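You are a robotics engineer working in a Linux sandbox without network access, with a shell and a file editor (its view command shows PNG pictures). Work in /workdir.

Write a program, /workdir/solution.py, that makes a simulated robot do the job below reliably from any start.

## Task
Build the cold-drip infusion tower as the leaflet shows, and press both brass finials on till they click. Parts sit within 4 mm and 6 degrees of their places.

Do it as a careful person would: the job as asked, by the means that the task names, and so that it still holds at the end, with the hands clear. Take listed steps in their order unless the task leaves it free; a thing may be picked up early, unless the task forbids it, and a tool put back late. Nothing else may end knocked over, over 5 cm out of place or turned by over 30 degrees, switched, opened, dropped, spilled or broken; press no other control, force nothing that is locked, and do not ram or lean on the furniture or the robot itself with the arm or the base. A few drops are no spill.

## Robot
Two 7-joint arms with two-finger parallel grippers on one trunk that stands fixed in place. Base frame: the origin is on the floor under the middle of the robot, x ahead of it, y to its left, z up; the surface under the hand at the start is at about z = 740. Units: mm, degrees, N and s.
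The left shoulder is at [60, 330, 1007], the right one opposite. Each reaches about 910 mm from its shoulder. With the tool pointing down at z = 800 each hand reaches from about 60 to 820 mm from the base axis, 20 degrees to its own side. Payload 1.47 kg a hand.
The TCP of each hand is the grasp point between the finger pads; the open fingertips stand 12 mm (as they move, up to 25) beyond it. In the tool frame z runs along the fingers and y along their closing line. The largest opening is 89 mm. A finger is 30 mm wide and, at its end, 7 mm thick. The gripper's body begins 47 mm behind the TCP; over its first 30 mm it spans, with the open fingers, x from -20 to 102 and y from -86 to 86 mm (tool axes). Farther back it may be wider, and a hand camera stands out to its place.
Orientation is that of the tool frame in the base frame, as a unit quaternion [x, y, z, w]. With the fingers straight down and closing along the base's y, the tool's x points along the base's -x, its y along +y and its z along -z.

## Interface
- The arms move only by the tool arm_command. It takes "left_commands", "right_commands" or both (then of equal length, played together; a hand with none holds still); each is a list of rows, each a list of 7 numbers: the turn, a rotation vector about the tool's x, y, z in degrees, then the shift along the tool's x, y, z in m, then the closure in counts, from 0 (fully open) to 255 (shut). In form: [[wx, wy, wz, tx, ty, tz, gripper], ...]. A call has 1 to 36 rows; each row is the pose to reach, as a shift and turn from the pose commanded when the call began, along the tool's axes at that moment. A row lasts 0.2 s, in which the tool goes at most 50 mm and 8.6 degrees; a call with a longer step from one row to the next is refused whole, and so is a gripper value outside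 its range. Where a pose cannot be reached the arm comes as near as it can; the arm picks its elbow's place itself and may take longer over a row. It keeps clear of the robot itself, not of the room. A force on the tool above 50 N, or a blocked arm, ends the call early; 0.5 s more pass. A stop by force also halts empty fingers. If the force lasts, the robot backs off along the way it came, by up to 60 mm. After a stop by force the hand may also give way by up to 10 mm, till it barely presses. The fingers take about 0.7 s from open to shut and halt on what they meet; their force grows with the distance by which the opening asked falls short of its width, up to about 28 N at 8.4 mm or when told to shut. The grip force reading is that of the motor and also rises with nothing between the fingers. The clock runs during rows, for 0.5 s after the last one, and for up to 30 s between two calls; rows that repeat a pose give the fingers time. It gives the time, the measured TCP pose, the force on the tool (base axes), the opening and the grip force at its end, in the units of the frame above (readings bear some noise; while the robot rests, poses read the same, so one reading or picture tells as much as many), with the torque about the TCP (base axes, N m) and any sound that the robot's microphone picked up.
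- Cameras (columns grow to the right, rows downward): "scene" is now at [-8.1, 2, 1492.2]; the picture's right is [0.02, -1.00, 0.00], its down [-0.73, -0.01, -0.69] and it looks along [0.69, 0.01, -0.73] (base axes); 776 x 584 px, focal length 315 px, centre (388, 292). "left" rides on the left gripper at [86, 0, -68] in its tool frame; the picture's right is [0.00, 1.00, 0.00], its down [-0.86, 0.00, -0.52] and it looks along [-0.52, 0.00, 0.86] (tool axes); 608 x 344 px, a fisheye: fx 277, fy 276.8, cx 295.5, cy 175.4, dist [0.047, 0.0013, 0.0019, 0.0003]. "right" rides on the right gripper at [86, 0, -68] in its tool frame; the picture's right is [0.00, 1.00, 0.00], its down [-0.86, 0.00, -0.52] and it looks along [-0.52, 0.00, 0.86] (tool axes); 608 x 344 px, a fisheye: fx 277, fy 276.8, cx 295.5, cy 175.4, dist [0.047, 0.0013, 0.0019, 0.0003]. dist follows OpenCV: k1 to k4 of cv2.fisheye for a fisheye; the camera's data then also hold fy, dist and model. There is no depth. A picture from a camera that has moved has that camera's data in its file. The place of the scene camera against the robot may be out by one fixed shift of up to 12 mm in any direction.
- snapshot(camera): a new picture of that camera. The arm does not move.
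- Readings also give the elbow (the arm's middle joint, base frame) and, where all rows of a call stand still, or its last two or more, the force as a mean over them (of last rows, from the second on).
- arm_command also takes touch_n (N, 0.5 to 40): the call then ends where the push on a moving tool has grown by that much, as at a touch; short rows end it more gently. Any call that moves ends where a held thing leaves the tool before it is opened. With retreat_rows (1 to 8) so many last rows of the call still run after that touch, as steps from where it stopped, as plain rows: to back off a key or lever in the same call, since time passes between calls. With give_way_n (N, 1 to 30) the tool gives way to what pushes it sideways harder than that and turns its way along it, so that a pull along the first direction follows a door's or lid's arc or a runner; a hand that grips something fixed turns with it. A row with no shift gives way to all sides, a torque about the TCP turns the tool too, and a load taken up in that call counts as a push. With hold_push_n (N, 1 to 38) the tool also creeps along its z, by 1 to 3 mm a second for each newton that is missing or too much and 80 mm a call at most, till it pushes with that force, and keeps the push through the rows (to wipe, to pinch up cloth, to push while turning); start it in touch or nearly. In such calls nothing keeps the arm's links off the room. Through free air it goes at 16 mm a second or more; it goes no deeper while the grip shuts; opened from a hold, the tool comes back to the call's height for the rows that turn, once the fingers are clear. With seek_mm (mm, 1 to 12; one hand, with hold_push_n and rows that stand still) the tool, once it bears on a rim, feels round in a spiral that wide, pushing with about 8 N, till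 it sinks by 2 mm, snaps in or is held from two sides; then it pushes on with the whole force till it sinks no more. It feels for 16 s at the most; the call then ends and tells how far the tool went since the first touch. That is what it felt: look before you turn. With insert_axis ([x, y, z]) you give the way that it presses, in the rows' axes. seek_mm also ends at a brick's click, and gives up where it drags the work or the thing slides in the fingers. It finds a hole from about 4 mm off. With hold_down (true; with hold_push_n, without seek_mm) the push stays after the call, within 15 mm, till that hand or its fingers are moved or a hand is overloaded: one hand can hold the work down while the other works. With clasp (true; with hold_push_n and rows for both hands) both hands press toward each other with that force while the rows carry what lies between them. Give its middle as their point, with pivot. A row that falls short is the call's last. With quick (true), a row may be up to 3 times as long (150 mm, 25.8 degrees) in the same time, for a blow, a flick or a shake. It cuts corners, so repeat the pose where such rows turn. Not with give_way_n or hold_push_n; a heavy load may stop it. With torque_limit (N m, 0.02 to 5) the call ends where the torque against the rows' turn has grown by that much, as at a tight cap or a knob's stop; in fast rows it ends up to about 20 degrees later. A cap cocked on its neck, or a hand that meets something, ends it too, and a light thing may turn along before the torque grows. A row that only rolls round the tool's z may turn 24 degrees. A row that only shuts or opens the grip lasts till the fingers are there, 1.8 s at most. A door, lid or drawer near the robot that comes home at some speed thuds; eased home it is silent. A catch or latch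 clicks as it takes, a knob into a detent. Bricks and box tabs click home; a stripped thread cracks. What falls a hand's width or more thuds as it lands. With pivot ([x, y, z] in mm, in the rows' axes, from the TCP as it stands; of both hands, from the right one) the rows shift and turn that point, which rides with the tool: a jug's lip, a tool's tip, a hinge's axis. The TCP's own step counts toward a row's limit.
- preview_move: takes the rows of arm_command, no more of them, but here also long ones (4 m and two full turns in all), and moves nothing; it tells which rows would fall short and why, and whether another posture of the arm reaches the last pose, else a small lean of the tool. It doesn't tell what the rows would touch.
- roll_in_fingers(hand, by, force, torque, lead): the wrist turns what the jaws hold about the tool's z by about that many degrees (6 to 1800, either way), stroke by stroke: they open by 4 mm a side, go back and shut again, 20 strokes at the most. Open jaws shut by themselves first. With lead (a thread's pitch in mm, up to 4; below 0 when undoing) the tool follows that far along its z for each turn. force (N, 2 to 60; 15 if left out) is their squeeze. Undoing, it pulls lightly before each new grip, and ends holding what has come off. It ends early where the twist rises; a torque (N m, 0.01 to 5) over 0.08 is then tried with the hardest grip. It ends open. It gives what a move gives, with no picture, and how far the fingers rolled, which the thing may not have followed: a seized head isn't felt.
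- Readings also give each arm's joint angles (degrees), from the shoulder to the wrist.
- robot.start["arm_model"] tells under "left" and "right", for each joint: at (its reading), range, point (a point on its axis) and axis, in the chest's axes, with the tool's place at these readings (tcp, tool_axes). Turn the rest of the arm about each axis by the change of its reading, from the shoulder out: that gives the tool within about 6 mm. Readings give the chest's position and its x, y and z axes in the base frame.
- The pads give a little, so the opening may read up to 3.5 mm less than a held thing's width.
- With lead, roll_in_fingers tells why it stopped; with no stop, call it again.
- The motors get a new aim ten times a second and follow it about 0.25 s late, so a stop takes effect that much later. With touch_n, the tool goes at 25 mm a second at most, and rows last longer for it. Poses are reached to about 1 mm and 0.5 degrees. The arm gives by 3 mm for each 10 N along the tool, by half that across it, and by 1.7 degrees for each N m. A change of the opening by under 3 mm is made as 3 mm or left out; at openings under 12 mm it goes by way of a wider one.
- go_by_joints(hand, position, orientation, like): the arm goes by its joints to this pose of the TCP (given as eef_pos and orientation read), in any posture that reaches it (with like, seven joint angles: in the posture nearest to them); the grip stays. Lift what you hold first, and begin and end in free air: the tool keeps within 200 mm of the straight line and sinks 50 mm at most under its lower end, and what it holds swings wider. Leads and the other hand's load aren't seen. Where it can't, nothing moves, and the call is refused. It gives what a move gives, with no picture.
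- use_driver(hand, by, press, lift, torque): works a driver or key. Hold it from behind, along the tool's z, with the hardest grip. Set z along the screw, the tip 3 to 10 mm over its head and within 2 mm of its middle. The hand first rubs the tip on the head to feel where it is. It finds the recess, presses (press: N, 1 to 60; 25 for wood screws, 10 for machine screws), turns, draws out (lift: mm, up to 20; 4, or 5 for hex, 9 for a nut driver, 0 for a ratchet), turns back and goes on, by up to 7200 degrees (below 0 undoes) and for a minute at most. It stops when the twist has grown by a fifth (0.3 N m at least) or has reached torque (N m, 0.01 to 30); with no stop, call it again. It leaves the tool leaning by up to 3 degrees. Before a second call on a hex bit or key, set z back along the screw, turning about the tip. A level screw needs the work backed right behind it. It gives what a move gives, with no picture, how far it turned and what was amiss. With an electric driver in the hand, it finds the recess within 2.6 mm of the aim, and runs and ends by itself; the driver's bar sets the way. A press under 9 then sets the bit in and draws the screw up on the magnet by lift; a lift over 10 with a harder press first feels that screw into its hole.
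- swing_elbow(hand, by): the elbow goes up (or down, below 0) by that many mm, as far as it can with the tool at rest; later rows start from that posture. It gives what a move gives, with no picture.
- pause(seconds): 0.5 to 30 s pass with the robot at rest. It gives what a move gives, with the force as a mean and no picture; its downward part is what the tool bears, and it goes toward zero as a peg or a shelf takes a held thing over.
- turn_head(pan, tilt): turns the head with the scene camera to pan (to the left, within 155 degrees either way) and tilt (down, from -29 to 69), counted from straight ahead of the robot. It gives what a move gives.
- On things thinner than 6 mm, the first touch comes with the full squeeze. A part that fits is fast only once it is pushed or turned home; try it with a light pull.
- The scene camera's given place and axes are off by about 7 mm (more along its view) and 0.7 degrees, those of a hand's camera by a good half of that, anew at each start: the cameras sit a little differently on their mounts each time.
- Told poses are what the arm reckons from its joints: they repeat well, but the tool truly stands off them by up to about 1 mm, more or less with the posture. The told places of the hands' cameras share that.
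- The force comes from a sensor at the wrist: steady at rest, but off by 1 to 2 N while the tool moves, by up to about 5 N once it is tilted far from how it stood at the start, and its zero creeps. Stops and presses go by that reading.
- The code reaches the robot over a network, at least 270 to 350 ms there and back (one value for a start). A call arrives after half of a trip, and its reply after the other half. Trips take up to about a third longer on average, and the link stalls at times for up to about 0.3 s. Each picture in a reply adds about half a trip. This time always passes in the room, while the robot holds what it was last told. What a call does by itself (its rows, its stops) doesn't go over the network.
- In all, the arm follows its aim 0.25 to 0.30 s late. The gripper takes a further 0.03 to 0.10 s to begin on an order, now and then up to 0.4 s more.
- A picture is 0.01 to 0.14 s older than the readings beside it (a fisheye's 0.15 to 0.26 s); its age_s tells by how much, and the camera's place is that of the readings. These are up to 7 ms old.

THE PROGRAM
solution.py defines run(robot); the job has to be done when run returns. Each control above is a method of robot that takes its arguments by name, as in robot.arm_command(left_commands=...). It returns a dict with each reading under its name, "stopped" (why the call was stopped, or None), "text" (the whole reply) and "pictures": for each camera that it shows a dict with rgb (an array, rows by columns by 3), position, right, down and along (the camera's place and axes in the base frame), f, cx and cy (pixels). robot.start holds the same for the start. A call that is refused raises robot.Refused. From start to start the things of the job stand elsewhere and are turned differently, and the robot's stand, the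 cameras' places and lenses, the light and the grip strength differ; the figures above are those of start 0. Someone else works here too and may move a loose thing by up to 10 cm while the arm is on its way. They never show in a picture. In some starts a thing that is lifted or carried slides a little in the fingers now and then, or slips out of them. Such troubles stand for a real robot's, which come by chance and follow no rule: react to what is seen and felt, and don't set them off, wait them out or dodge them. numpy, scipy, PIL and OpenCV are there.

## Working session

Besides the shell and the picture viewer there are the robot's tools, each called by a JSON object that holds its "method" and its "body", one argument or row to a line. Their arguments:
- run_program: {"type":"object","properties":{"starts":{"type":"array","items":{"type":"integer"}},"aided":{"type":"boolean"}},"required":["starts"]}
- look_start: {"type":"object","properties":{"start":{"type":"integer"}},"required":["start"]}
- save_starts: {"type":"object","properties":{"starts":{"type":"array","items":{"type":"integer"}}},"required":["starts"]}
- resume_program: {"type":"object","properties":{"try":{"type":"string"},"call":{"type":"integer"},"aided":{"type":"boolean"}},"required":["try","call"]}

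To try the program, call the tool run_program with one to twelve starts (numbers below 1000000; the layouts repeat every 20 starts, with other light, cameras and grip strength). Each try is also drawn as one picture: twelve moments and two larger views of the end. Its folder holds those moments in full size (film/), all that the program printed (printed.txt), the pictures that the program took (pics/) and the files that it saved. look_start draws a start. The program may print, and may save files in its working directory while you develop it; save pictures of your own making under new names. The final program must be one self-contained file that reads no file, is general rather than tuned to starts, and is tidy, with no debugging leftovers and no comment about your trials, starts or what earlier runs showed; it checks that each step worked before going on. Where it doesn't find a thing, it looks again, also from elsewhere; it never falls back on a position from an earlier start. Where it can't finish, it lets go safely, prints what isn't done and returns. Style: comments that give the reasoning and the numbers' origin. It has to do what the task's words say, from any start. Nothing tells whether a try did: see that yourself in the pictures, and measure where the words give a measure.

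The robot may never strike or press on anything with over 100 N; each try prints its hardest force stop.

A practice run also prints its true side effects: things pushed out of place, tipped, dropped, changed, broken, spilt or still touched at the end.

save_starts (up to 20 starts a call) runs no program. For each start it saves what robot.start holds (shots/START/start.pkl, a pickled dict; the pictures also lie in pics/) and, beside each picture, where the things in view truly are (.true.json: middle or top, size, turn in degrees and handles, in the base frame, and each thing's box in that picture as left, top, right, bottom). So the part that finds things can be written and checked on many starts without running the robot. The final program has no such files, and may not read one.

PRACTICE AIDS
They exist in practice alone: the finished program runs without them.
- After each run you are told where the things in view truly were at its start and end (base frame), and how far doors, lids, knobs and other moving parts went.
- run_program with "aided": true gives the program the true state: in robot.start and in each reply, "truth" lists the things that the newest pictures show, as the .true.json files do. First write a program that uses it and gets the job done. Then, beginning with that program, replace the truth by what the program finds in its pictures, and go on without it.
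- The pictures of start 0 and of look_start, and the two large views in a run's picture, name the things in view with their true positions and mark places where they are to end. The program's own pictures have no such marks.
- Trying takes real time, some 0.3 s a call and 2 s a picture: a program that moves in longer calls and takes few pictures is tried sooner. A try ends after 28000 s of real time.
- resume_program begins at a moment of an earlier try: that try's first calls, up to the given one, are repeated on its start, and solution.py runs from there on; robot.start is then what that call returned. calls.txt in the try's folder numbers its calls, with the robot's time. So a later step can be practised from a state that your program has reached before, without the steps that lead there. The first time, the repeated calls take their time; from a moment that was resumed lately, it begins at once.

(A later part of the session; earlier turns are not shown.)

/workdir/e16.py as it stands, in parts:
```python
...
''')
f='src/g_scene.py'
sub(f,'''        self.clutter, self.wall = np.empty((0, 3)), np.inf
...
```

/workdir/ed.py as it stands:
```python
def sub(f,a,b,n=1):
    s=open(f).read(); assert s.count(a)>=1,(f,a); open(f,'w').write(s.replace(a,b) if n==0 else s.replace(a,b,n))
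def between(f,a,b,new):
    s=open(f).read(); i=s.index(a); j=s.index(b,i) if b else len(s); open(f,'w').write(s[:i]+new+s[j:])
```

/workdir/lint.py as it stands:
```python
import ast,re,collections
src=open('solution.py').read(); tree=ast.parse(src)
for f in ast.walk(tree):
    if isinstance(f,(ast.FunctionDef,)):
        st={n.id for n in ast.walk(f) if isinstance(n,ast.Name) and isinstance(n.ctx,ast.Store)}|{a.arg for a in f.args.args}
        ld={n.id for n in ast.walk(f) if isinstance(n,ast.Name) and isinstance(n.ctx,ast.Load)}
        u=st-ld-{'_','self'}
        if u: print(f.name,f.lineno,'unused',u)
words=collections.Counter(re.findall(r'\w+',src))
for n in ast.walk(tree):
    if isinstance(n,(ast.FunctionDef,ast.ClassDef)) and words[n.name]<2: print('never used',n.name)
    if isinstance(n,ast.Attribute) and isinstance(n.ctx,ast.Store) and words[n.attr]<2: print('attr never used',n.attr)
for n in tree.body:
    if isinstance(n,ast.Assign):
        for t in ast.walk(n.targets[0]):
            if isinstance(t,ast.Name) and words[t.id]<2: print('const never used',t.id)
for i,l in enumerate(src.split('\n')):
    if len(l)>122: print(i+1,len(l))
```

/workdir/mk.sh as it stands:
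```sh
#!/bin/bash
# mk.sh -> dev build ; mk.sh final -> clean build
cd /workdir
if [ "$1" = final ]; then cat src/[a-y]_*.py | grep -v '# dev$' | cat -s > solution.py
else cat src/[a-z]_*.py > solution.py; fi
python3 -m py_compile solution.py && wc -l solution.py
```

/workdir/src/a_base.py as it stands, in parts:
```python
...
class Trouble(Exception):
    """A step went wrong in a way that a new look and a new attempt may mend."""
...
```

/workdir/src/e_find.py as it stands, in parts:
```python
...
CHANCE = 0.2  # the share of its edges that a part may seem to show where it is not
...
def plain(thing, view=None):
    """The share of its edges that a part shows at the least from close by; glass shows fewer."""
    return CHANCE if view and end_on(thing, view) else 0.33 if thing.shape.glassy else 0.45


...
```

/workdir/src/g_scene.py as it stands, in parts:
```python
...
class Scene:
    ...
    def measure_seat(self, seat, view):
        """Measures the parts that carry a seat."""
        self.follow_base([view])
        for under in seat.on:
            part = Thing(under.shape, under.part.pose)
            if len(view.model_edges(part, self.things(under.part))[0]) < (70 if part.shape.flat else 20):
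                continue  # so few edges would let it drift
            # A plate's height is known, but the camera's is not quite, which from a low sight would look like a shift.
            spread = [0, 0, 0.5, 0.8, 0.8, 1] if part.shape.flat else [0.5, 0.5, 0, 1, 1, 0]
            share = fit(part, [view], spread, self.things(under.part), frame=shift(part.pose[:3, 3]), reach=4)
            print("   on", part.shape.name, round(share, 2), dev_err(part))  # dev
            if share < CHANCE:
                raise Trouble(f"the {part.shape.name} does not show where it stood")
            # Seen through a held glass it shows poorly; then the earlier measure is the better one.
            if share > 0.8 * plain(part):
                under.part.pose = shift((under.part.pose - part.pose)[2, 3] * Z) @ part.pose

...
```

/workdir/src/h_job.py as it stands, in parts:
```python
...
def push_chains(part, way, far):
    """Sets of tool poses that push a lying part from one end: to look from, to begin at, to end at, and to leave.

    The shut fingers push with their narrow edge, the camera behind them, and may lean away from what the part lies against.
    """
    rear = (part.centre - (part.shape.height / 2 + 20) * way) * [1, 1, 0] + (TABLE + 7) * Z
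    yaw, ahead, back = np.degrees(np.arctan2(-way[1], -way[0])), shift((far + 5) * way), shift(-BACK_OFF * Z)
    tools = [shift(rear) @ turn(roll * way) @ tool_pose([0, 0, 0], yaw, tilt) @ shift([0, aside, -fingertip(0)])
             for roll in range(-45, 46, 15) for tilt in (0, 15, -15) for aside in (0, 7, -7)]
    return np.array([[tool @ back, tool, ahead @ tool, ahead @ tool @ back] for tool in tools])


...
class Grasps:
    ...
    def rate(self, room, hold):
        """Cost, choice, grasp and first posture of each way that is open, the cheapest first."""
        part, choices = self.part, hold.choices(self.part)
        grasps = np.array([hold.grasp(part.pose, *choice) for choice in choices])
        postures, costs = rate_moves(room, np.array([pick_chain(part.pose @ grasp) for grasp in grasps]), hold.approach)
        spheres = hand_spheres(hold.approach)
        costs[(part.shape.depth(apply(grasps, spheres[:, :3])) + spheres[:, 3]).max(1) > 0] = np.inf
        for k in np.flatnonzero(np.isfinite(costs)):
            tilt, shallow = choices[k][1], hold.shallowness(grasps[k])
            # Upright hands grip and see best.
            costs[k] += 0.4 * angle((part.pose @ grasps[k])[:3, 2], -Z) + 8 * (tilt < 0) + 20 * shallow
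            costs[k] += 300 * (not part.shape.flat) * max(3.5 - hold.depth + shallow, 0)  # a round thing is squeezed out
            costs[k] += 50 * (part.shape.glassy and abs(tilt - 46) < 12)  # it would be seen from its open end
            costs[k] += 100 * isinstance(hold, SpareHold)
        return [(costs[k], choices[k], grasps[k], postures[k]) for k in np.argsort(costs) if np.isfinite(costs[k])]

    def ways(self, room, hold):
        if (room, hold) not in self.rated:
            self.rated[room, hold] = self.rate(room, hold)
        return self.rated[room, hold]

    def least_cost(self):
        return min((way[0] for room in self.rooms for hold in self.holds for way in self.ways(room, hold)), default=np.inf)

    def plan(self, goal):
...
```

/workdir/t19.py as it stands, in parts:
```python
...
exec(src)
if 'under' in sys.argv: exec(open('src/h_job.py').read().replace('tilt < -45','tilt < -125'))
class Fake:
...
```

```bash
cd /workdir; ls runs | tail -20; cat runs/037*/dev.txt | cut -c1-200 | head -120
```

```text
033_start254
033_start255
033_start257
033_start259
034_start260
034_start261
034_start262
034_start263
034_start264
034_start265
034_start266
034_start267
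034_start268
034_start269
034_start270
034_start271
035_start262
035_start268
036_start262
037_start268
    route left 2 short [0.0, 0.0] ends [25. 12.] tried 37
  base [np.float64(0.514866957144946), np.float64(0.4625143123033848)] err[ 0.1  0.3 -0. ] lean 0.0/0 dyaw -0.3
   base 0.67 err[-0.1  0.5 -0. ] lean 0.0/0 dyaw -0.3
   set long post 0.67 [ 0.3  0.2  0.  -0.4  0.1  1.9] err[-0.3  0.2  2.4] lean 0.3/0
   set long post 0.82 [-0.3  0.1 -0.9  0.3  0.4  2. ] err[0.3 1.5 1.5] lean 0.3/0
   set ring shelf 0.49 [ 0.4 -0.1  1.  -0.5 -0.4  0.3] err[-0.3  0.4  0.3] lean 0.4/0 dyaw 0.8
   set infusion chamber 0.47 [ 0.2 -0.1  0.  -0.3  0.5  0.4] err[-0.7  0.7  0.4] lean 0.2/0
   set short post 0.69 [-0.5 -0.  -0.3 -0.2 -0.2  0.3] err[-0.6  0.6  0.8] lean 0.5/0
   set short post 0.67 [-0.2  0.2 -0.   0.9  0.8  0.6] err[-0.3  0.4  1.1] lean 0.3/0
   set ring shelf 0.57 [ 0.2  0.   0.1 -0.3 -0.7 -0.1] err[-0.2  0.6 -0.1] lean 0.2/0 dyaw -0.4
   set finial 0.54 [-0.5 -1.8  0.1  0.2 -0.1 -1.7] err[-0.6  0.4 -0.2] lean 1.9/0
   set finial 0.56 [-0.1 -0.2  0.5  0.8  0.1 -1.6] err[-0.4 -0.  -0.1] lean 0.2/0
   set drip reservoir 0.5 [-0.   0.   0.3 -0.7 -0.1 -0.1] err[0.2 0.5 0.3] lean 0.0/0
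  survey wooden lid 1.84 [1.84, 0.83, 0.5] 16 err[-0.5  0.1  0.6] lean 179.1/180
SPOT inf 281.6892518139942 [[   0.6   -0.2   -0.8]
 [ 451.8 -337.   766.7]]
PICK wooden lid left 184.0 [330 160] 9.5 65.0 [ 8. 47. 10. 70.  5. 77. 39.] call 32
   look 0.52 moved [ 1.2  0.4 -0.3] False err[0.7 0.4 0.4] lean 178.7/180
   near 0.44 moved [-0.2 -0.  -0.6] err[ 0.5  0.4 -0.2] lean 179.1/180 False
   grip 54.5 [-0.1  0.2 -0.1 -0.2 -0.3 -1.4]
   held 0.57 [-0.  -0.8  0.  -0.5  0.9  0.1] before err[ 0.1  0.9 -0.2] lean 179.1/180 after err[-0.  -0.2 -0.2] lean 179.6/180
PLACE 27.0 15 [ 57.  55.  10.  66. -28.  43.  73.] call 41
    route left 2 short [0.0, 0.0] ends [22.4 25. ] tried 86
   held 0.59 [ 0.8 -0.1 -0.1 -2.  -0.4  0.6] before err[ 1.  -0.1 -1.1] lean 140.0/140 after err[-0.7  0.4 -2.5] lean 140.3/140
   over (0, 0) [-0.9  0.7  0.3] 
   down -2.8 False [-0.8  0.6  3.5] 54.5 []
   put [4.8 2.1 0.3] err[1.8 0.1 0.5] lean 143.4/141
PICK wooden lid right 270.0 [  0. 115.] 9.5 65.0 [-19.  24.  10. 110.   9.  72.  22.] call 50
   look 0.49 moved [-3.8  0.8 -1.6] False err[-2.   0.9 -1.1] lean 140.7/141
   near 0.54 moved [-0.3  0.   0.4] err[-2.2  1.  -0.7] lean 140.5/141 False
   grip 54.5 [-0.  -0.1 -0.3  0.  -0.5 -0.4]
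   held 0.51 [ 0.  -0.4 -0.   0.1  0.3  0.5] before err[-2.3  1.5  0. ] lean 140.7/142 after err[-2.6  1.4 -0.5] lean 141.1/142
PLACE 91.0 90 [   0.   23.   10.  125.  107.  104. -148.] call 60
  [refused] go_by_joints it found no way there; nothing moved
   held 0.6 [ 0.1  1.2 -0.   0.6  0.3  1.9] before err[-0.3  2.  -1.8] lean 0.2/1 after err[-0.1  3.4 -0.4] lean 1.0/1
   base 0.0 err[-0.1  0.5 -0. ] lean 0.0/0 dyaw -0.3
   on drip reservoir 0.18 err[-0.2  2.2  0.3] lean 0.3/0
Trouble: the drip reservoir does not show where it stood.
PLACE 18.0 0 [-15.  14.  10. 125.  11.  65.  22.] call 65
    route right 2 short [0.0, 0.0] ends [21.7 25. ] tried 11
   held 0.47 [-0.1 -2.5  0.1 -1.6  0.3 -1.1] before err[-3.4  1.4 -3.4] lean 140.5/142 after err[-4.4  1.8 -1.8] lean 142.9/142
   over (0, 0) [ 0.2 -0.3  0.5] 
   down -1.1 True [0.7 0.2 0.8] 54.5 []
   put [ 3.1 -0.6 -0.5] err[-1.1  0.4 -0.2] lean 141.5/141
  base [np.float64(0.5296361287388748), np.float64(0.5049001544560551)] err[-0.1 -0.1 -0. ] lean 0.0/0 dyaw -0.1
   base 0.68 err[-0.2  0.2 -0. ] lean 0.0/0 dyaw -0.0
   set long post 0.71 [ 0.2  0.1 -0.1 -0.2  0.1  1.9] err[-0.4  0.2  2.4] lean 0.2/0
   set long post 0.75 [-0.3 -0.1  0.9  0.6  0.9  2.2] err[0.3 1.4 1.7] lean 0.4/0
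   set ring shelf 0.5 [ 0.4  0.1  0.7 -0.1 -0.4  0.4] err[-0.2  0.4  0.4] lean 0.4/0 dyaw 0.6
   set infusion chamber 0.45 [-0.1 -0.6  0.1  0.5 -0.   0.4] err[-0.1  0.5  0.4] lean 0.6/0
   set short post 0.58 [-0.2  0.   0.1 -0.4  0.2  0.2] err[-0.6  0.5  0.7] lean 0.2/0
   set short post 0.64 [0.  0.3 0.1 0.8 0.3 0.6] err[-0.2 -0.1  1.1] lean 0.3/0
   set ring shelf 0.57 [ 0.3  0.2 -0.1 -0.4 -0.2 -0.2] err[-0.2  0.6 -0.2] lean 0.4/0 dyaw -0.4
   set finial 0.57 [-0.2 -0.7  0.2  0.  -0.2 -2. ] err[-0.4  0.2 -0.5] lean 0.7/0
   set finial 0.6 [ 0.4 -0.3 -0.1  0.9  0.3 -1.5] err[-0.3 -0.  -0. ] lean 0.5/0
   set drip reservoir 0.48 [-0.1  0.1  0.1 -0.8 -0.1 -0.5] err[ 0.1  0.5 -0. ] lean 0.1/0
  survey wooden lid 1.41 [1.41, 1.35, 1.33] 16 err[0.7 1.  0.7] lean 141.4/141
PICK wooden lid right 265.0 [  0. 115.] 9.5 65.0 [-17.  23.  10. 111.   7.  71.  21.] call 106
   look 0.47 moved [-2.2 -0.5 -0.7] False err[-1.5  0.5 -0.1] lean 141.5/141
   near 0.52 moved [-0.9  0.7  0.4] err[-2.4  1.2  0.4] lean 140.7/141 False
   grip 54.5 [ 0.1 -0.4 -0.5  1.4 -0.3 -0.2]
   held 0.51 [-0.1  0.1  0.1  0.4  0.1  0.7] before err[-2.5  1.3 -0.1] lean 140.9/141 after err[-2.6  1.2 -0.9] lean 140.8/141
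PLACE 89.0 90 [  -0.   23.   10.  125.  107.  104. -148.] call 114
  [refused] go_by_joints it found no way there; nothing moved
   held 0.6 [-0.3  1.9  0.2 -0.2  0.   1.3] before err[-0.4  1.9 -1.2] lean 0.1/1 after err[-0.3  3.1 -0.7] lean 1.8/1
   base 0.0 err[-0.2  0.2 -0. ] lean 0.0/0 dyaw -0.0
   on drip reservoir 0.19 err[-0.6  2.6 -0. ] lean 0.4/0
Trouble: the drip reservoir does not show where it stood.
PLACE 23.0 0 [-16.  16.  10. 123.  11.  66.  21.] call 119
   held 0.52 [ 0.5 -1.8 -0.4  1.3  0.2 -0.5] before err[-5.7  3.  -0.3] lean 140.6/144 after err[-4.7  2.3 -0.5] lean 142.4/144
   over (0, 0) [0.4 0.  0.8] 
   down -0.7 True [0.9 0.5 0.4] 53.9 []
   put [ 2.2 -1.3 -0.8] err[-1.1  1.  -0.5] lean 141.0/141
  base [np.float64(0.5132450973238039), np.float64(0.45359483869777584)] err[-0.8  0.4 -0. ] lean 0.0/0 dyaw -0.4
   base 0.68 err[-0.6  0.5 -0. ] lean 0.0/0 dyaw -0.3
   set long post 0.65 [ 0.  -0.   0.1  0.4  0.3  1.8] err[-0.3  0.6  2.3] lean 0.1/0
   set long post 0.73 [-0.1 -0.1  0.   0.9  0.2  2.1] err[0.3 1.  1.6] lean 0.2/0
   set ring shelf 0.51 [ 0.1  0.1  0.1 -0.4 -0.6  0.2] err[-0.4  0.3  0.2] lean 0.2/0 dyaw 0.6
   set infusion chamber 0.45 [-0.4 -0.4  0.   0.4 -0.3  0.2] err[-0.3  0.3  0.2] lean 0.6/0
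   set short post 0.58 [ 0.   0.1 -0.2 -0.2  0.3  0.3] err[-0.6  0.2  0.8] lean 0.1/0
   set short post 0.57 [-0.3  0.4 -0.   1.   0.4  0.6] err[-0.1  0.3  1.1] lean 0.5/0
   set ring shelf 0.54 [ 0.1  0.1  0.2 -0.9 -0.3 -0.2] err[-0.4  0.5 -0.2] lean 0.2/0 dyaw -0.5
   set finial 0.53 [-0.2  0.6 -0.2  0.  -0.2 -1.7] err[-0.2  0.1 -0.2] lean 0.7/0
   set finial 0.55 [-0.3 -0.1 -0.   1.2 -0.1 -1.6] err[-0.2 -0.1 -0.1] lean 0.3/0
   set drip reservoir 0.48 [ 0.1 -0.3  0.2 -0.2  0.1 -0.3] err[0.1 0.5 0.1] lean 0.3/0
  survey wooden lid 1.33 [1.33, 1.32, 0.83] 16 err[0.9 1.1 0.8] lean 141.0/141
    route left 2 short [0.0, 0.0] ends [25. 25.] tried 13
    route left 2 short [0.0, 0.0] ends [25. 25.] tried 15
    route left 2 short [0.0, 0.0] ends [25. 25.] tried 19
    route right 2 short [0.0, 0.0] ends [25. 25.] tried 7
    route right 2 short [0.0, 0.0] ends [25. 25.] tried 15
    route right 2 short [0.0, 0.0] ends [25.  23.3] tried 47
    route right 2 short [0.0, 0.0] ends [23.7 25. ] tried 38
  base [np.float64(0.5132450973238039), np.float64(0.45359483869777584)] err[-0.8  0.4 -0. ] lean 0.0/0 dyaw -0.4
   base 0.68 err[-0.6  0.5 -0. ] lean 0.0/0 dyaw -0.3
   set long post 0.65 [ 0.  -0.   0.1  0.4  0.3  1.8] err[-0.3  0.6  2.3] lean 0.1/0
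   set long post 0.73 [-0.1 -0.1  0.   0.9  0.2  2.1] err[0.3 1.  1.6] lean 0.2/0
   set ring shelf 0.52 [ 0.1  0.1  0.1 -0.4 -0.6  0.2] err[-0.4  0.3  0.2] lean 0.2/0 dyaw 0.6
   set infusion chamber 0.44 [-0.4 -0.5  0.   0.5 -0.3  0.2] err[-0.3  0.3  0.2] lean 0.6/0
   set short post 0.58 [-0.   0.1 -0.2 -0.2  0.3  0.3] err[-0.6  0.3  0.8] lean 0.1/0
   set short post 0.58 [-0.3  0.4 -0.   1.   0.5  0.6] err[-0.1  0.3  1.1] lean 0.5/0
   set ring shelf 0.54 [ 0.1  0.1  0.3 -0.8 -0.4 -0.2] err[-0.4  0.5 -0.2] lean 0.1/0 dyaw -0.5
   set finial 0.53 [-0.2  0.6 -0.2 -0.  -0.2 -1.7] err[-0.2  0.1 -0.2] lean 0.6/0
   set finial 0.56 [-0.5  0.3 -0.   1.1 -0.  -1.5] err[-0.2 -0.  -0. ] lean 0.6/0
   set drip reservoir 0.48 [ 0.  -0.3  0.2 -0.3  0.1 -0.3] err[0.1 0.5 0.1] lean 0.3/0
  survey wooden lid 1.24 [1.24, 0.74, 0.71] 16 err[0.3 0.7 0.2] lean 141.0/141
PICK wooden lid right 265.0 [  0. 115.] 9.5 65.0 [-18.  22.  10. 112.   8.  70.  22.] call 205
   look 0.48 moved [-2.4  0.8 -1. ] False err[-2.1  1.5 -0.7] lean 140.5/141
   near 0.4 moved [-0.3  0.2  0.9] err[-2.4  1.7  0.2] lean 140.3/141 False
   grip 53.6 [-0.1 -0.9 -0.2  0.4 -0.1  0.4]
   held 0.49 [-0.2  0.3  0.1 -0.2  0.   0.3] before err[-2.7  0.9  0.2] lean 140.3/141 after err[-3.   1.1  0.1] lean 140.0/141
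PLACE 89.0 90 [   0.   22.   10.  126.  107.  103. -148.] call 213
    route right 2 short [0.0, 0.0] ends [25.  21.2] tried 13
  [refused] go_by_joints it found no way there; nothing moved
  [refused] go_by_joints it found no way there; nothing moved
   held 0.59 [-0.1  1.1  0.1  0.7  0.3  1.6] before err[-0.6  2.5 -1.6] lean 0.2/1 after err[-0.4  3.7 -0.3] lean 0.9/1
   base 0.0 err[-0.6  0.5 -0. ] lean 0.0/0 dyaw -0.3
   on drip reservoir 0.2 err[-0.4  2.5  0.1] lean 0.4/0
Trouble: the drip reservoir does not show where it stood.
PLACE 22.0 0 [-16.  16.  10. 124.  11.  66.  22.] call 220
```

```bash
cd /workdir; python3 - <<'E'
from ed import *
sub('src/g_scene.py','''            if share < CHANCE:
                raise Trouble(f"the {part.shape.name} does not show where it stood")''','''            if share < 0.45 * plain(part):
                raise Trouble(f"the {part.shape.name} does not show where it stood")''')
E
./mk.sh; cat mkck.py; ls runs/033_start249/ck_* | tail -5; grep -n "Trouble\|PICK\|SPOT" runs/033_start249/dev.txt | tail -12 | cut -c1-160; echo /workdir/runs/033_start249/ck_0193.pkl > resume.txt; ls drop.txt
```

```text
2143 solution.py
# mkck.py DEVRUN CK OUT: a checkpoint that surveys anew, with the first survey's clutter as fixtures
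exec(open('fin.py').read())
d=sys.argv[1]; b=loadck(d,int(sys.argv[2])); first=sorted(int(f[-8:-4]) for f in glob.glob(d+'/ck_*.pkl'))[1]
b.scene.fixtures=loadck(d,first).scene.clutter; b.scene.phantoms=[]
for a in b.arms: a.reading=None; a.closure=10
saveb(b,sys.argv[3]); open('resume.txt','w').write(os.path.abspath(sys.argv[3]))
runs/033_start249/ck_0143.pkl
runs/033_start249/ck_0193.pkl
runs/033_start249/ck_0224.pkl
runs/033_start249/ck_0297.pkl
runs/033_start249/ck_0347.pkl
70:PICK infusion chamber right 58.0 [15  0] 88 72.0 [  1.  17.  10. 103.  -3.  60.  -3.] call 98
83:PICK steel filter right 85.0 [0 0] 83.5 34.0 [ -8. -24.  10. 151.   5.  53.  -2.] call 115
97:PICK short post left 36.0 [285   0] 62 42.0 [ 12.  22.  10. 102.  -4.  56. -51.] call 131
102:Trouble: practice: let the short post fall.
118:PICK short post left 34.0 [345   0] 62 42.0 [  7.  21.  10. 105.  -4.  55.   4.] call 176
132:SPOT inf inf [[  0.    0.    1. ]
134:Trouble: no grasp brings the short post to its place.
148:SPOT inf inf [[  0.    0.    1. ]
150:Trouble: no grasp brings the short post to its place.
178:Trouble: no short post is to be seen.
195:Trouble: the left arm did not arrive.
227:Trouble: no short post is to be seen.ls: cannot access 'drop.txt': No such file or directory
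```

{"method": "resume_program", "body": {
  "try": "033_start249",
  "call": 193,
  "aided": true
}}

```text
start 249: the program ran to its end; ended at 852 s after 193 calls; force stops 0; side effects: none; picture: runs/038_start249/film.png
truly, at the start (base frame, mm): tower base middle [487.0, -15.0, 753.0], turned 147.0 degrees; long post middle [601.0, 280.0, 832.0], turned -96.0 degrees; short post middle [591.0, 180.0, 801.0], turned -96.0 degrees; ring shelf middle [406.0, 205.0, 746.0], turned -42.0 degrees; long post middle [596.0, 230.0, 832.0], turned -96.0 degrees; short post middle [585.0, 130.0, 801.0], turned -96.0 degrees; ring shelf middle [394.0, 402.0, 746.0], turned 155.0 degrees; infusion chamber middle [600.0, -232.0, 808.0], turned -100.0 degrees; steel filter middle [383.0, -319.0, 783.0], turned 91.0 degrees; drip reservoir middle [708.0, -304.0, 784.0], turned 27.0 degrees; wooden lid middle [460.0, -220.0, 753.0], turned -18.0 degrees; catch flask middle [459.0, -444.0, 773.0], turned -115.0 degrees; brass finial middle [296.0, 2.0, 751.0], turned -131.0 degrees; brass finial middle [288.0, -173.0, 751.0], turned 51.0 degrees; post holder middle [593.0, 205.0, 753.0], turned -96.0 degrees; glassware holder middle [592.0, -276.0, 757.0], turned -100.0 degrees
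truly, at the end (base frame, mm): tower base middle [487.0, -15.0, 753.0], turned 147.0 degrees; long post middle [541.0, -50.0, 833.0], turned -144.0 degrees; short post middle [433.0, 19.0, 948.0], turned -113.0 degrees; ring shelf middle [487.0, -15.0, 894.0], turned -33.0 degrees; long post middle [433.0, 19.0, 833.0], turned -68.0 degrees; short post middle [540.0, -49.0, 948.0], turned 65.0 degrees; ring shelf middle [487.0, -15.0, 978.0], turned 148.0 degrees; infusion chamber middle [487.0, -14.0, 876.0], turned -73.0 degrees; steel filter middle [487.0, -14.0, 889.0], turned 134.0 degrees; drip reservoir middle [487.0, -15.0, 982.0], turned 55.0 degrees; wooden lid middle [487.0, -15.0, 1033.0], turned 10.0 degrees; catch flask middle [487.0, -15.0, 790.0], turned -13.0 degrees; brass finial middle [433.0, 19.0, 1001.0], turned 74.0 degrees; brass finial middle [540.0, -49.0, 1001.0], turned -32.0 degrees
The tower is built.
calls 193 cpu 237
```

```bash
cd /workdir; grep -n "SHOVE\|PICK\|SPOT\|Trouble\|look\|refused" runs/038_start249/dev.txt | head -30 | cut -c1-180
```

```text
14:SPOT 1194.7297444633114 1115.5937184124475 [[   0.2   -1.     0. ]
16:SHOVE short post 1071.4163769496852 187.0 ('left', array([ -6.1, -49.6,  -0. ])) call 31
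17:   look 0.72 moved [ 1.1 -0.2 -0.3] False err[ 0.4 -0.6 -0.5] lean 89.0/89
18:   look 0.72 moved [-3.5 -0.5 -0.3] False err[-0.3 -1.7 -0.8] lean 90.1/90
19:SPOT inf 274.79843582115006 [[ -0.8  -0.6   0. ]
21:PICK short post left 191.0 [-0. 90.] 6 32.0 [ 17.  39.  10.  86.  -7.  56. 110.] call 42
22:   look 0.6 moved [ 0.3  1.  -0.4] False err[ 0.1 -0.7 -1.2] lean 90.2/90
31:PICK short post right 265.0 [180. -30.] 62 42.0 [  63.   31.   10.  119. -129.   39.  148.] call 58
32:   look 0.85 moved [ 0.3  1.5 -0.2] False err[ 0.4  0.9 -1.2] lean 90.4/89
45:PICK ring shelf left 69.0 [150   0] 6 89 [-22.  -9.  10. 154.   3.  35. -69.] call 76
47:   look 0.77 moved [ 1.   0.3 -0. ] False err[ 0.2 -0.7 -0. ] lean 0.0/0 dyaw 0.3
61:PICK finial right 118.0 [ 0. 90.] 21.8 43.0 [ 45.   2.  10. 141.   2.  37. -85.] call 94
62:   look 0.76 moved [-0.3  2.  -0.5] False err[0.5 0.8 0. ] lean 88.4/89
68:  [refused] go_by_joints it found no way there; nothing moved
84:PICK finial left 119.0 [-0. 90.] 21.8 43.0 [ 56.  26.  10. 108.  -7.  46.  32.] call 125
86:   look 0.75 moved [-1.3 -0.4 -0.6] False err[-0.2 -0.3 -0.2] lean 87.8/89
92:  [refused] go_by_joints it found no way there; nothing moved
108:PICK drip reservoir right 44.0 [0 0] 72 71.0 [-4. 40. 10. 74. -7. 66.  6.] call 158
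109:   look 0.67 moved [ 0.4 -0.8  0. ] False err[ 0.1 -0.7  0.8] lean 0.2/0
121:PICK wooden lid right 55.0 [15  0] 23 39.0 [  5.   1.  10. 139.  -0.  40.   0.] call 175
123:   look 0.64 moved [-1.3  0.3 -0. ] False err[-1.7 -0.1  0.6] lean 0.8/0
```

```bash
cd /workdir; ./mk.sh final; python3 lint.py; awk 'length>120{print FILENAME": "FNR": "length}' solution.py; grep -n "dev\b\|_DEV\|dev_" solution.py | head; cat t9.py; cat mk.sh
```

```text
1943 solution.py
edges 332 unused {'eye'}
never used run
1432 124
1489 123
solution.py: 1432: 124
solution.py: 1478: 121
solution.py: 1489: 123
__name__='x'
exec(open('t19.py').read())
for n in [int(a) for a in sys.argv[1:] if a.isdigit()] or range(20):
    b,S=setup(n); t0=time.time(); out=[]; S.outline=cv2.convexHull(np.float32([t.centre[:2] for t in S.things()]))
    for seat in S.seats[1:]:
        while seat.shape is LONG_POST:
            p=b.plan_ahead()
            if not p: break
            p.part.pose=p.goal.pose; out.append(f'[{p.arm.name[0]}{p.cost:.0f}/{p.choice[1]:.0f} {time.time()-t0:.0f}s]')
        parts=[p for p in S.loose if p.shape is seat.shape]
        if not parts: out.append('?'); p=Thing(seat.shape)
        else:
            c,a,p,h,an,po,_=min((b.grasps(S,q).plan(seat) for q in parts),key=lambda x:x.cost); out.append(f'{a.name[0]}{c:.0f}/{an[1]}'); S.loose.remove(p)
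        p.pose=seat.pose; seat.part=p
    print(n,round(time.time()-t0),' '.join(out),flush=True)
#!/bin/bash
# mk.sh -> dev build ; mk.sh final -> clean build
cd /workdir
if [ "$1" = final ]; then cat src/[a-y]_*.py | grep -v '# dev$' | cat -s > solution.py
else cat src/[a-z]_*.py > solution.py; fi
python3 -m py_compile solution.py && wc -l solution.py
```

```bash
cd /workdir; python3 - <<'E'
from ed import *
sub('src/h_job.py','''    The shut fingers push with their narrow edge, the camera behind them, and may lean away from what the part lies against.
''','''    The shut fingers push with their narrow edge, the camera behind them. They may lean
    away from what the part lies against.
''')
sub('src/h_job.py','''            costs[k] += 300 * (not part.shape.flat) * max(3.5 - hold.depth + shallow, 0)  # a round thing is squeezed out
''','''            # A round thing is squeezed out from between the very tips.
            costs[k] += 300 * (not part.shape.flat) * max(3.5 - hold.depth + shallow, 0)
''')
sub('src/h_job.py','''        return min((way[0] for room in self.rooms for hold in self.holds for way in self.ways(room, hold)), default=np.inf)
''','''        costs = [way[0] for room in self.rooms for hold in self.holds for way in self.ways(room, hold)]
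        return min(costs, default=np.inf)
''')
E
./mk.sh final; python3 lint.py; head -12 t19.py; export OMP_NUM_THREADS=1 OPENBLAS_NUM_THREADS=1; (python3 -u t9.py 0 1 2 3 4 5 6 7 8 9 > o1.txt 2>&1 &) ; timeout 560 python3 -u t9.py 10 11 12 13 14 15 16 17 18 19 > o2.txt 2>&1; cat o1.txt o2.txt | grep -v SPOT | grep -v '^ \[' | cut -c1-220
```

```text
1946 solution.py
edges 332 unused {'eye'}
never used run
import sys
src=open('dev.py').read()
exec(src)
if 'under' in sys.argv: exec(open('src/h_job.py').read().replace('tilt < -45','tilt < -125'))
class Fake:
    def __init__(s,n): s.start=pickle.load(open(f'shots/{n}/start.pkl','rb'))
from tools_truth import things as TH
def setup(n):
    b=Builder(Fake(n)); S=b.scene; TT=truth(n); S.seats[0].part=[t for t in TT if t.shape is BASE][0]; S.loose=[t for t in TT if t.shape is not BASE]; S.wall=max(494,max(t.skin[:,1].max() for t in TT)+50)
    C=[]
    for t in TH(n):
        if t['name']=='infusion tower leaflet':
0 14 r83/0 l37/0 l32/0 r45/0 r57/0 r76/0 l44/10 l32/0 l86/0 r115/90 l119/90 l77/20 r56/0
1 31 r86/0 [l109/90 15s] l38/0 l41/0 l48/0 r58/0 r74/0 l46/10 l32/0 l59/0 r104/90 l121/90 r54/10 r98/10
2 15 l84/0 l37/0 l31/0 r45/0 r57/0 r73/0 l37/0 l32/0 l46/0 l129/90 l145/90 r43/0 r55/0
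3 15 l83/0 l38/0 l31/0 l50/0 r58/0 l84/0 l38/0 l32/0 l56/0 l114/90 l122/90 r146/70 l56/0
4 18 r82/0 l48/0 l70/20 l49/0 r75/0 l97/0 l38/0 l31/0 l66/0 l113/90 r132/90 r64/20 l58/0
5 30 r83/0 [r148/-85 18s] l38/0 l31/0 r43/0 r57/0 l73/0 r32/0 l31/0 r45/0 r112/90 r121/90 l42/0 r83/0
6 13 l84/0 l53/10 l57/10 l55/0 r59/0 l74/0 l47/10 l37/0 l50/0 r158/85 r190/100 l74/20 r101/10
7 14 r85/0 l82/30 l39/10 r115/15 r98/10 r123/10 l77/30 l40/10 l144/15 r138/90 r138/90 r64/20 r135/20
8 18 r84/0 l36/0 l32/0 r48/0 r58/0 r76/0 l35/0 l31/0 l50/0 r118/90 l154/95 l42/0 r97/10
9 15 r81/0 l38/0 l32/0 r53/0 r58/0 r85/0 l37/0 l32/0 l65/0 l113/90 r118/90 r44/0 r56/0
10 56 r84/0 [r117/-90 22s] [r130/-90 44s] l38/0 l31/0 l55/0 l58/0 r73/0 l36/0 l31/0 r134/-15 r113/90 l134/90 r42/0 l56/0
11 14 l83/0 l38/0 l61/-15 l46/0 r70/0 l74/0 l37/0 l32/0 l55/0 l118/90 l165/90 r54/10 l56/0
12 55 r83/0 [l111/-85 18s] [l163/-85 42s] l37/0 l31/0 r45/0 r58/0 l73/0 r32/0 l31/0 l52/0 r116/90 r172/90 r98/-30 l56/0
13 23 r84/0 [r74/90 13s] l58/10 l53/10 r46/0 r65/0 r90/0 l46/10 l40/10 l65/0 r104/90 r122/90 r145/70 r107/10
14 15 r82/0 l38/0 l32/0 l46/0 r58/0 r74/0 l37/0 l31/0 r50/0 r118/90 r129/90 l42/0 l58/0
15 20 l84/0 l37/0 l39/10 r45/0 r57/0 l83/0 l36/0 l39/10 r45/0 r118/90 r117/90 r101/60 r127/10
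16 49 l84/0 [l116/-90 25s] [r169/-100 35s] l38/0 l31/0 l51/0 r57/0 l73/0 r35/0 l31/0 r51/0 l136/90 r109/90 r42/0 r61/0
17 17 r80/0 l89/30 l41/10 r114/15 r98/10 r119/10 r75/30 l40/10 r119/15 r119/90 l119/90 r73/10 r135/20
18 27 r84/0 [r157/105 13s] l38/0 l41/10 r46/0 r57/0 l116/10 l37/0 l51/20 l116/15 r109/90 r123/90 r41/0 r55/0
19 16 r82/0 l38/0 l41/0 r61/0 r58/0 l73/0 l38/0 l32/0 l66/0 r117/90 l125/90 l42/0 r56/0
```

```bash
cd /workdir; cp solution.py old/final_b.py; rm -rf old/src_final_b; cp -r src old/src_final_b; grep -c "dev" solution.py
```

```text
0
```

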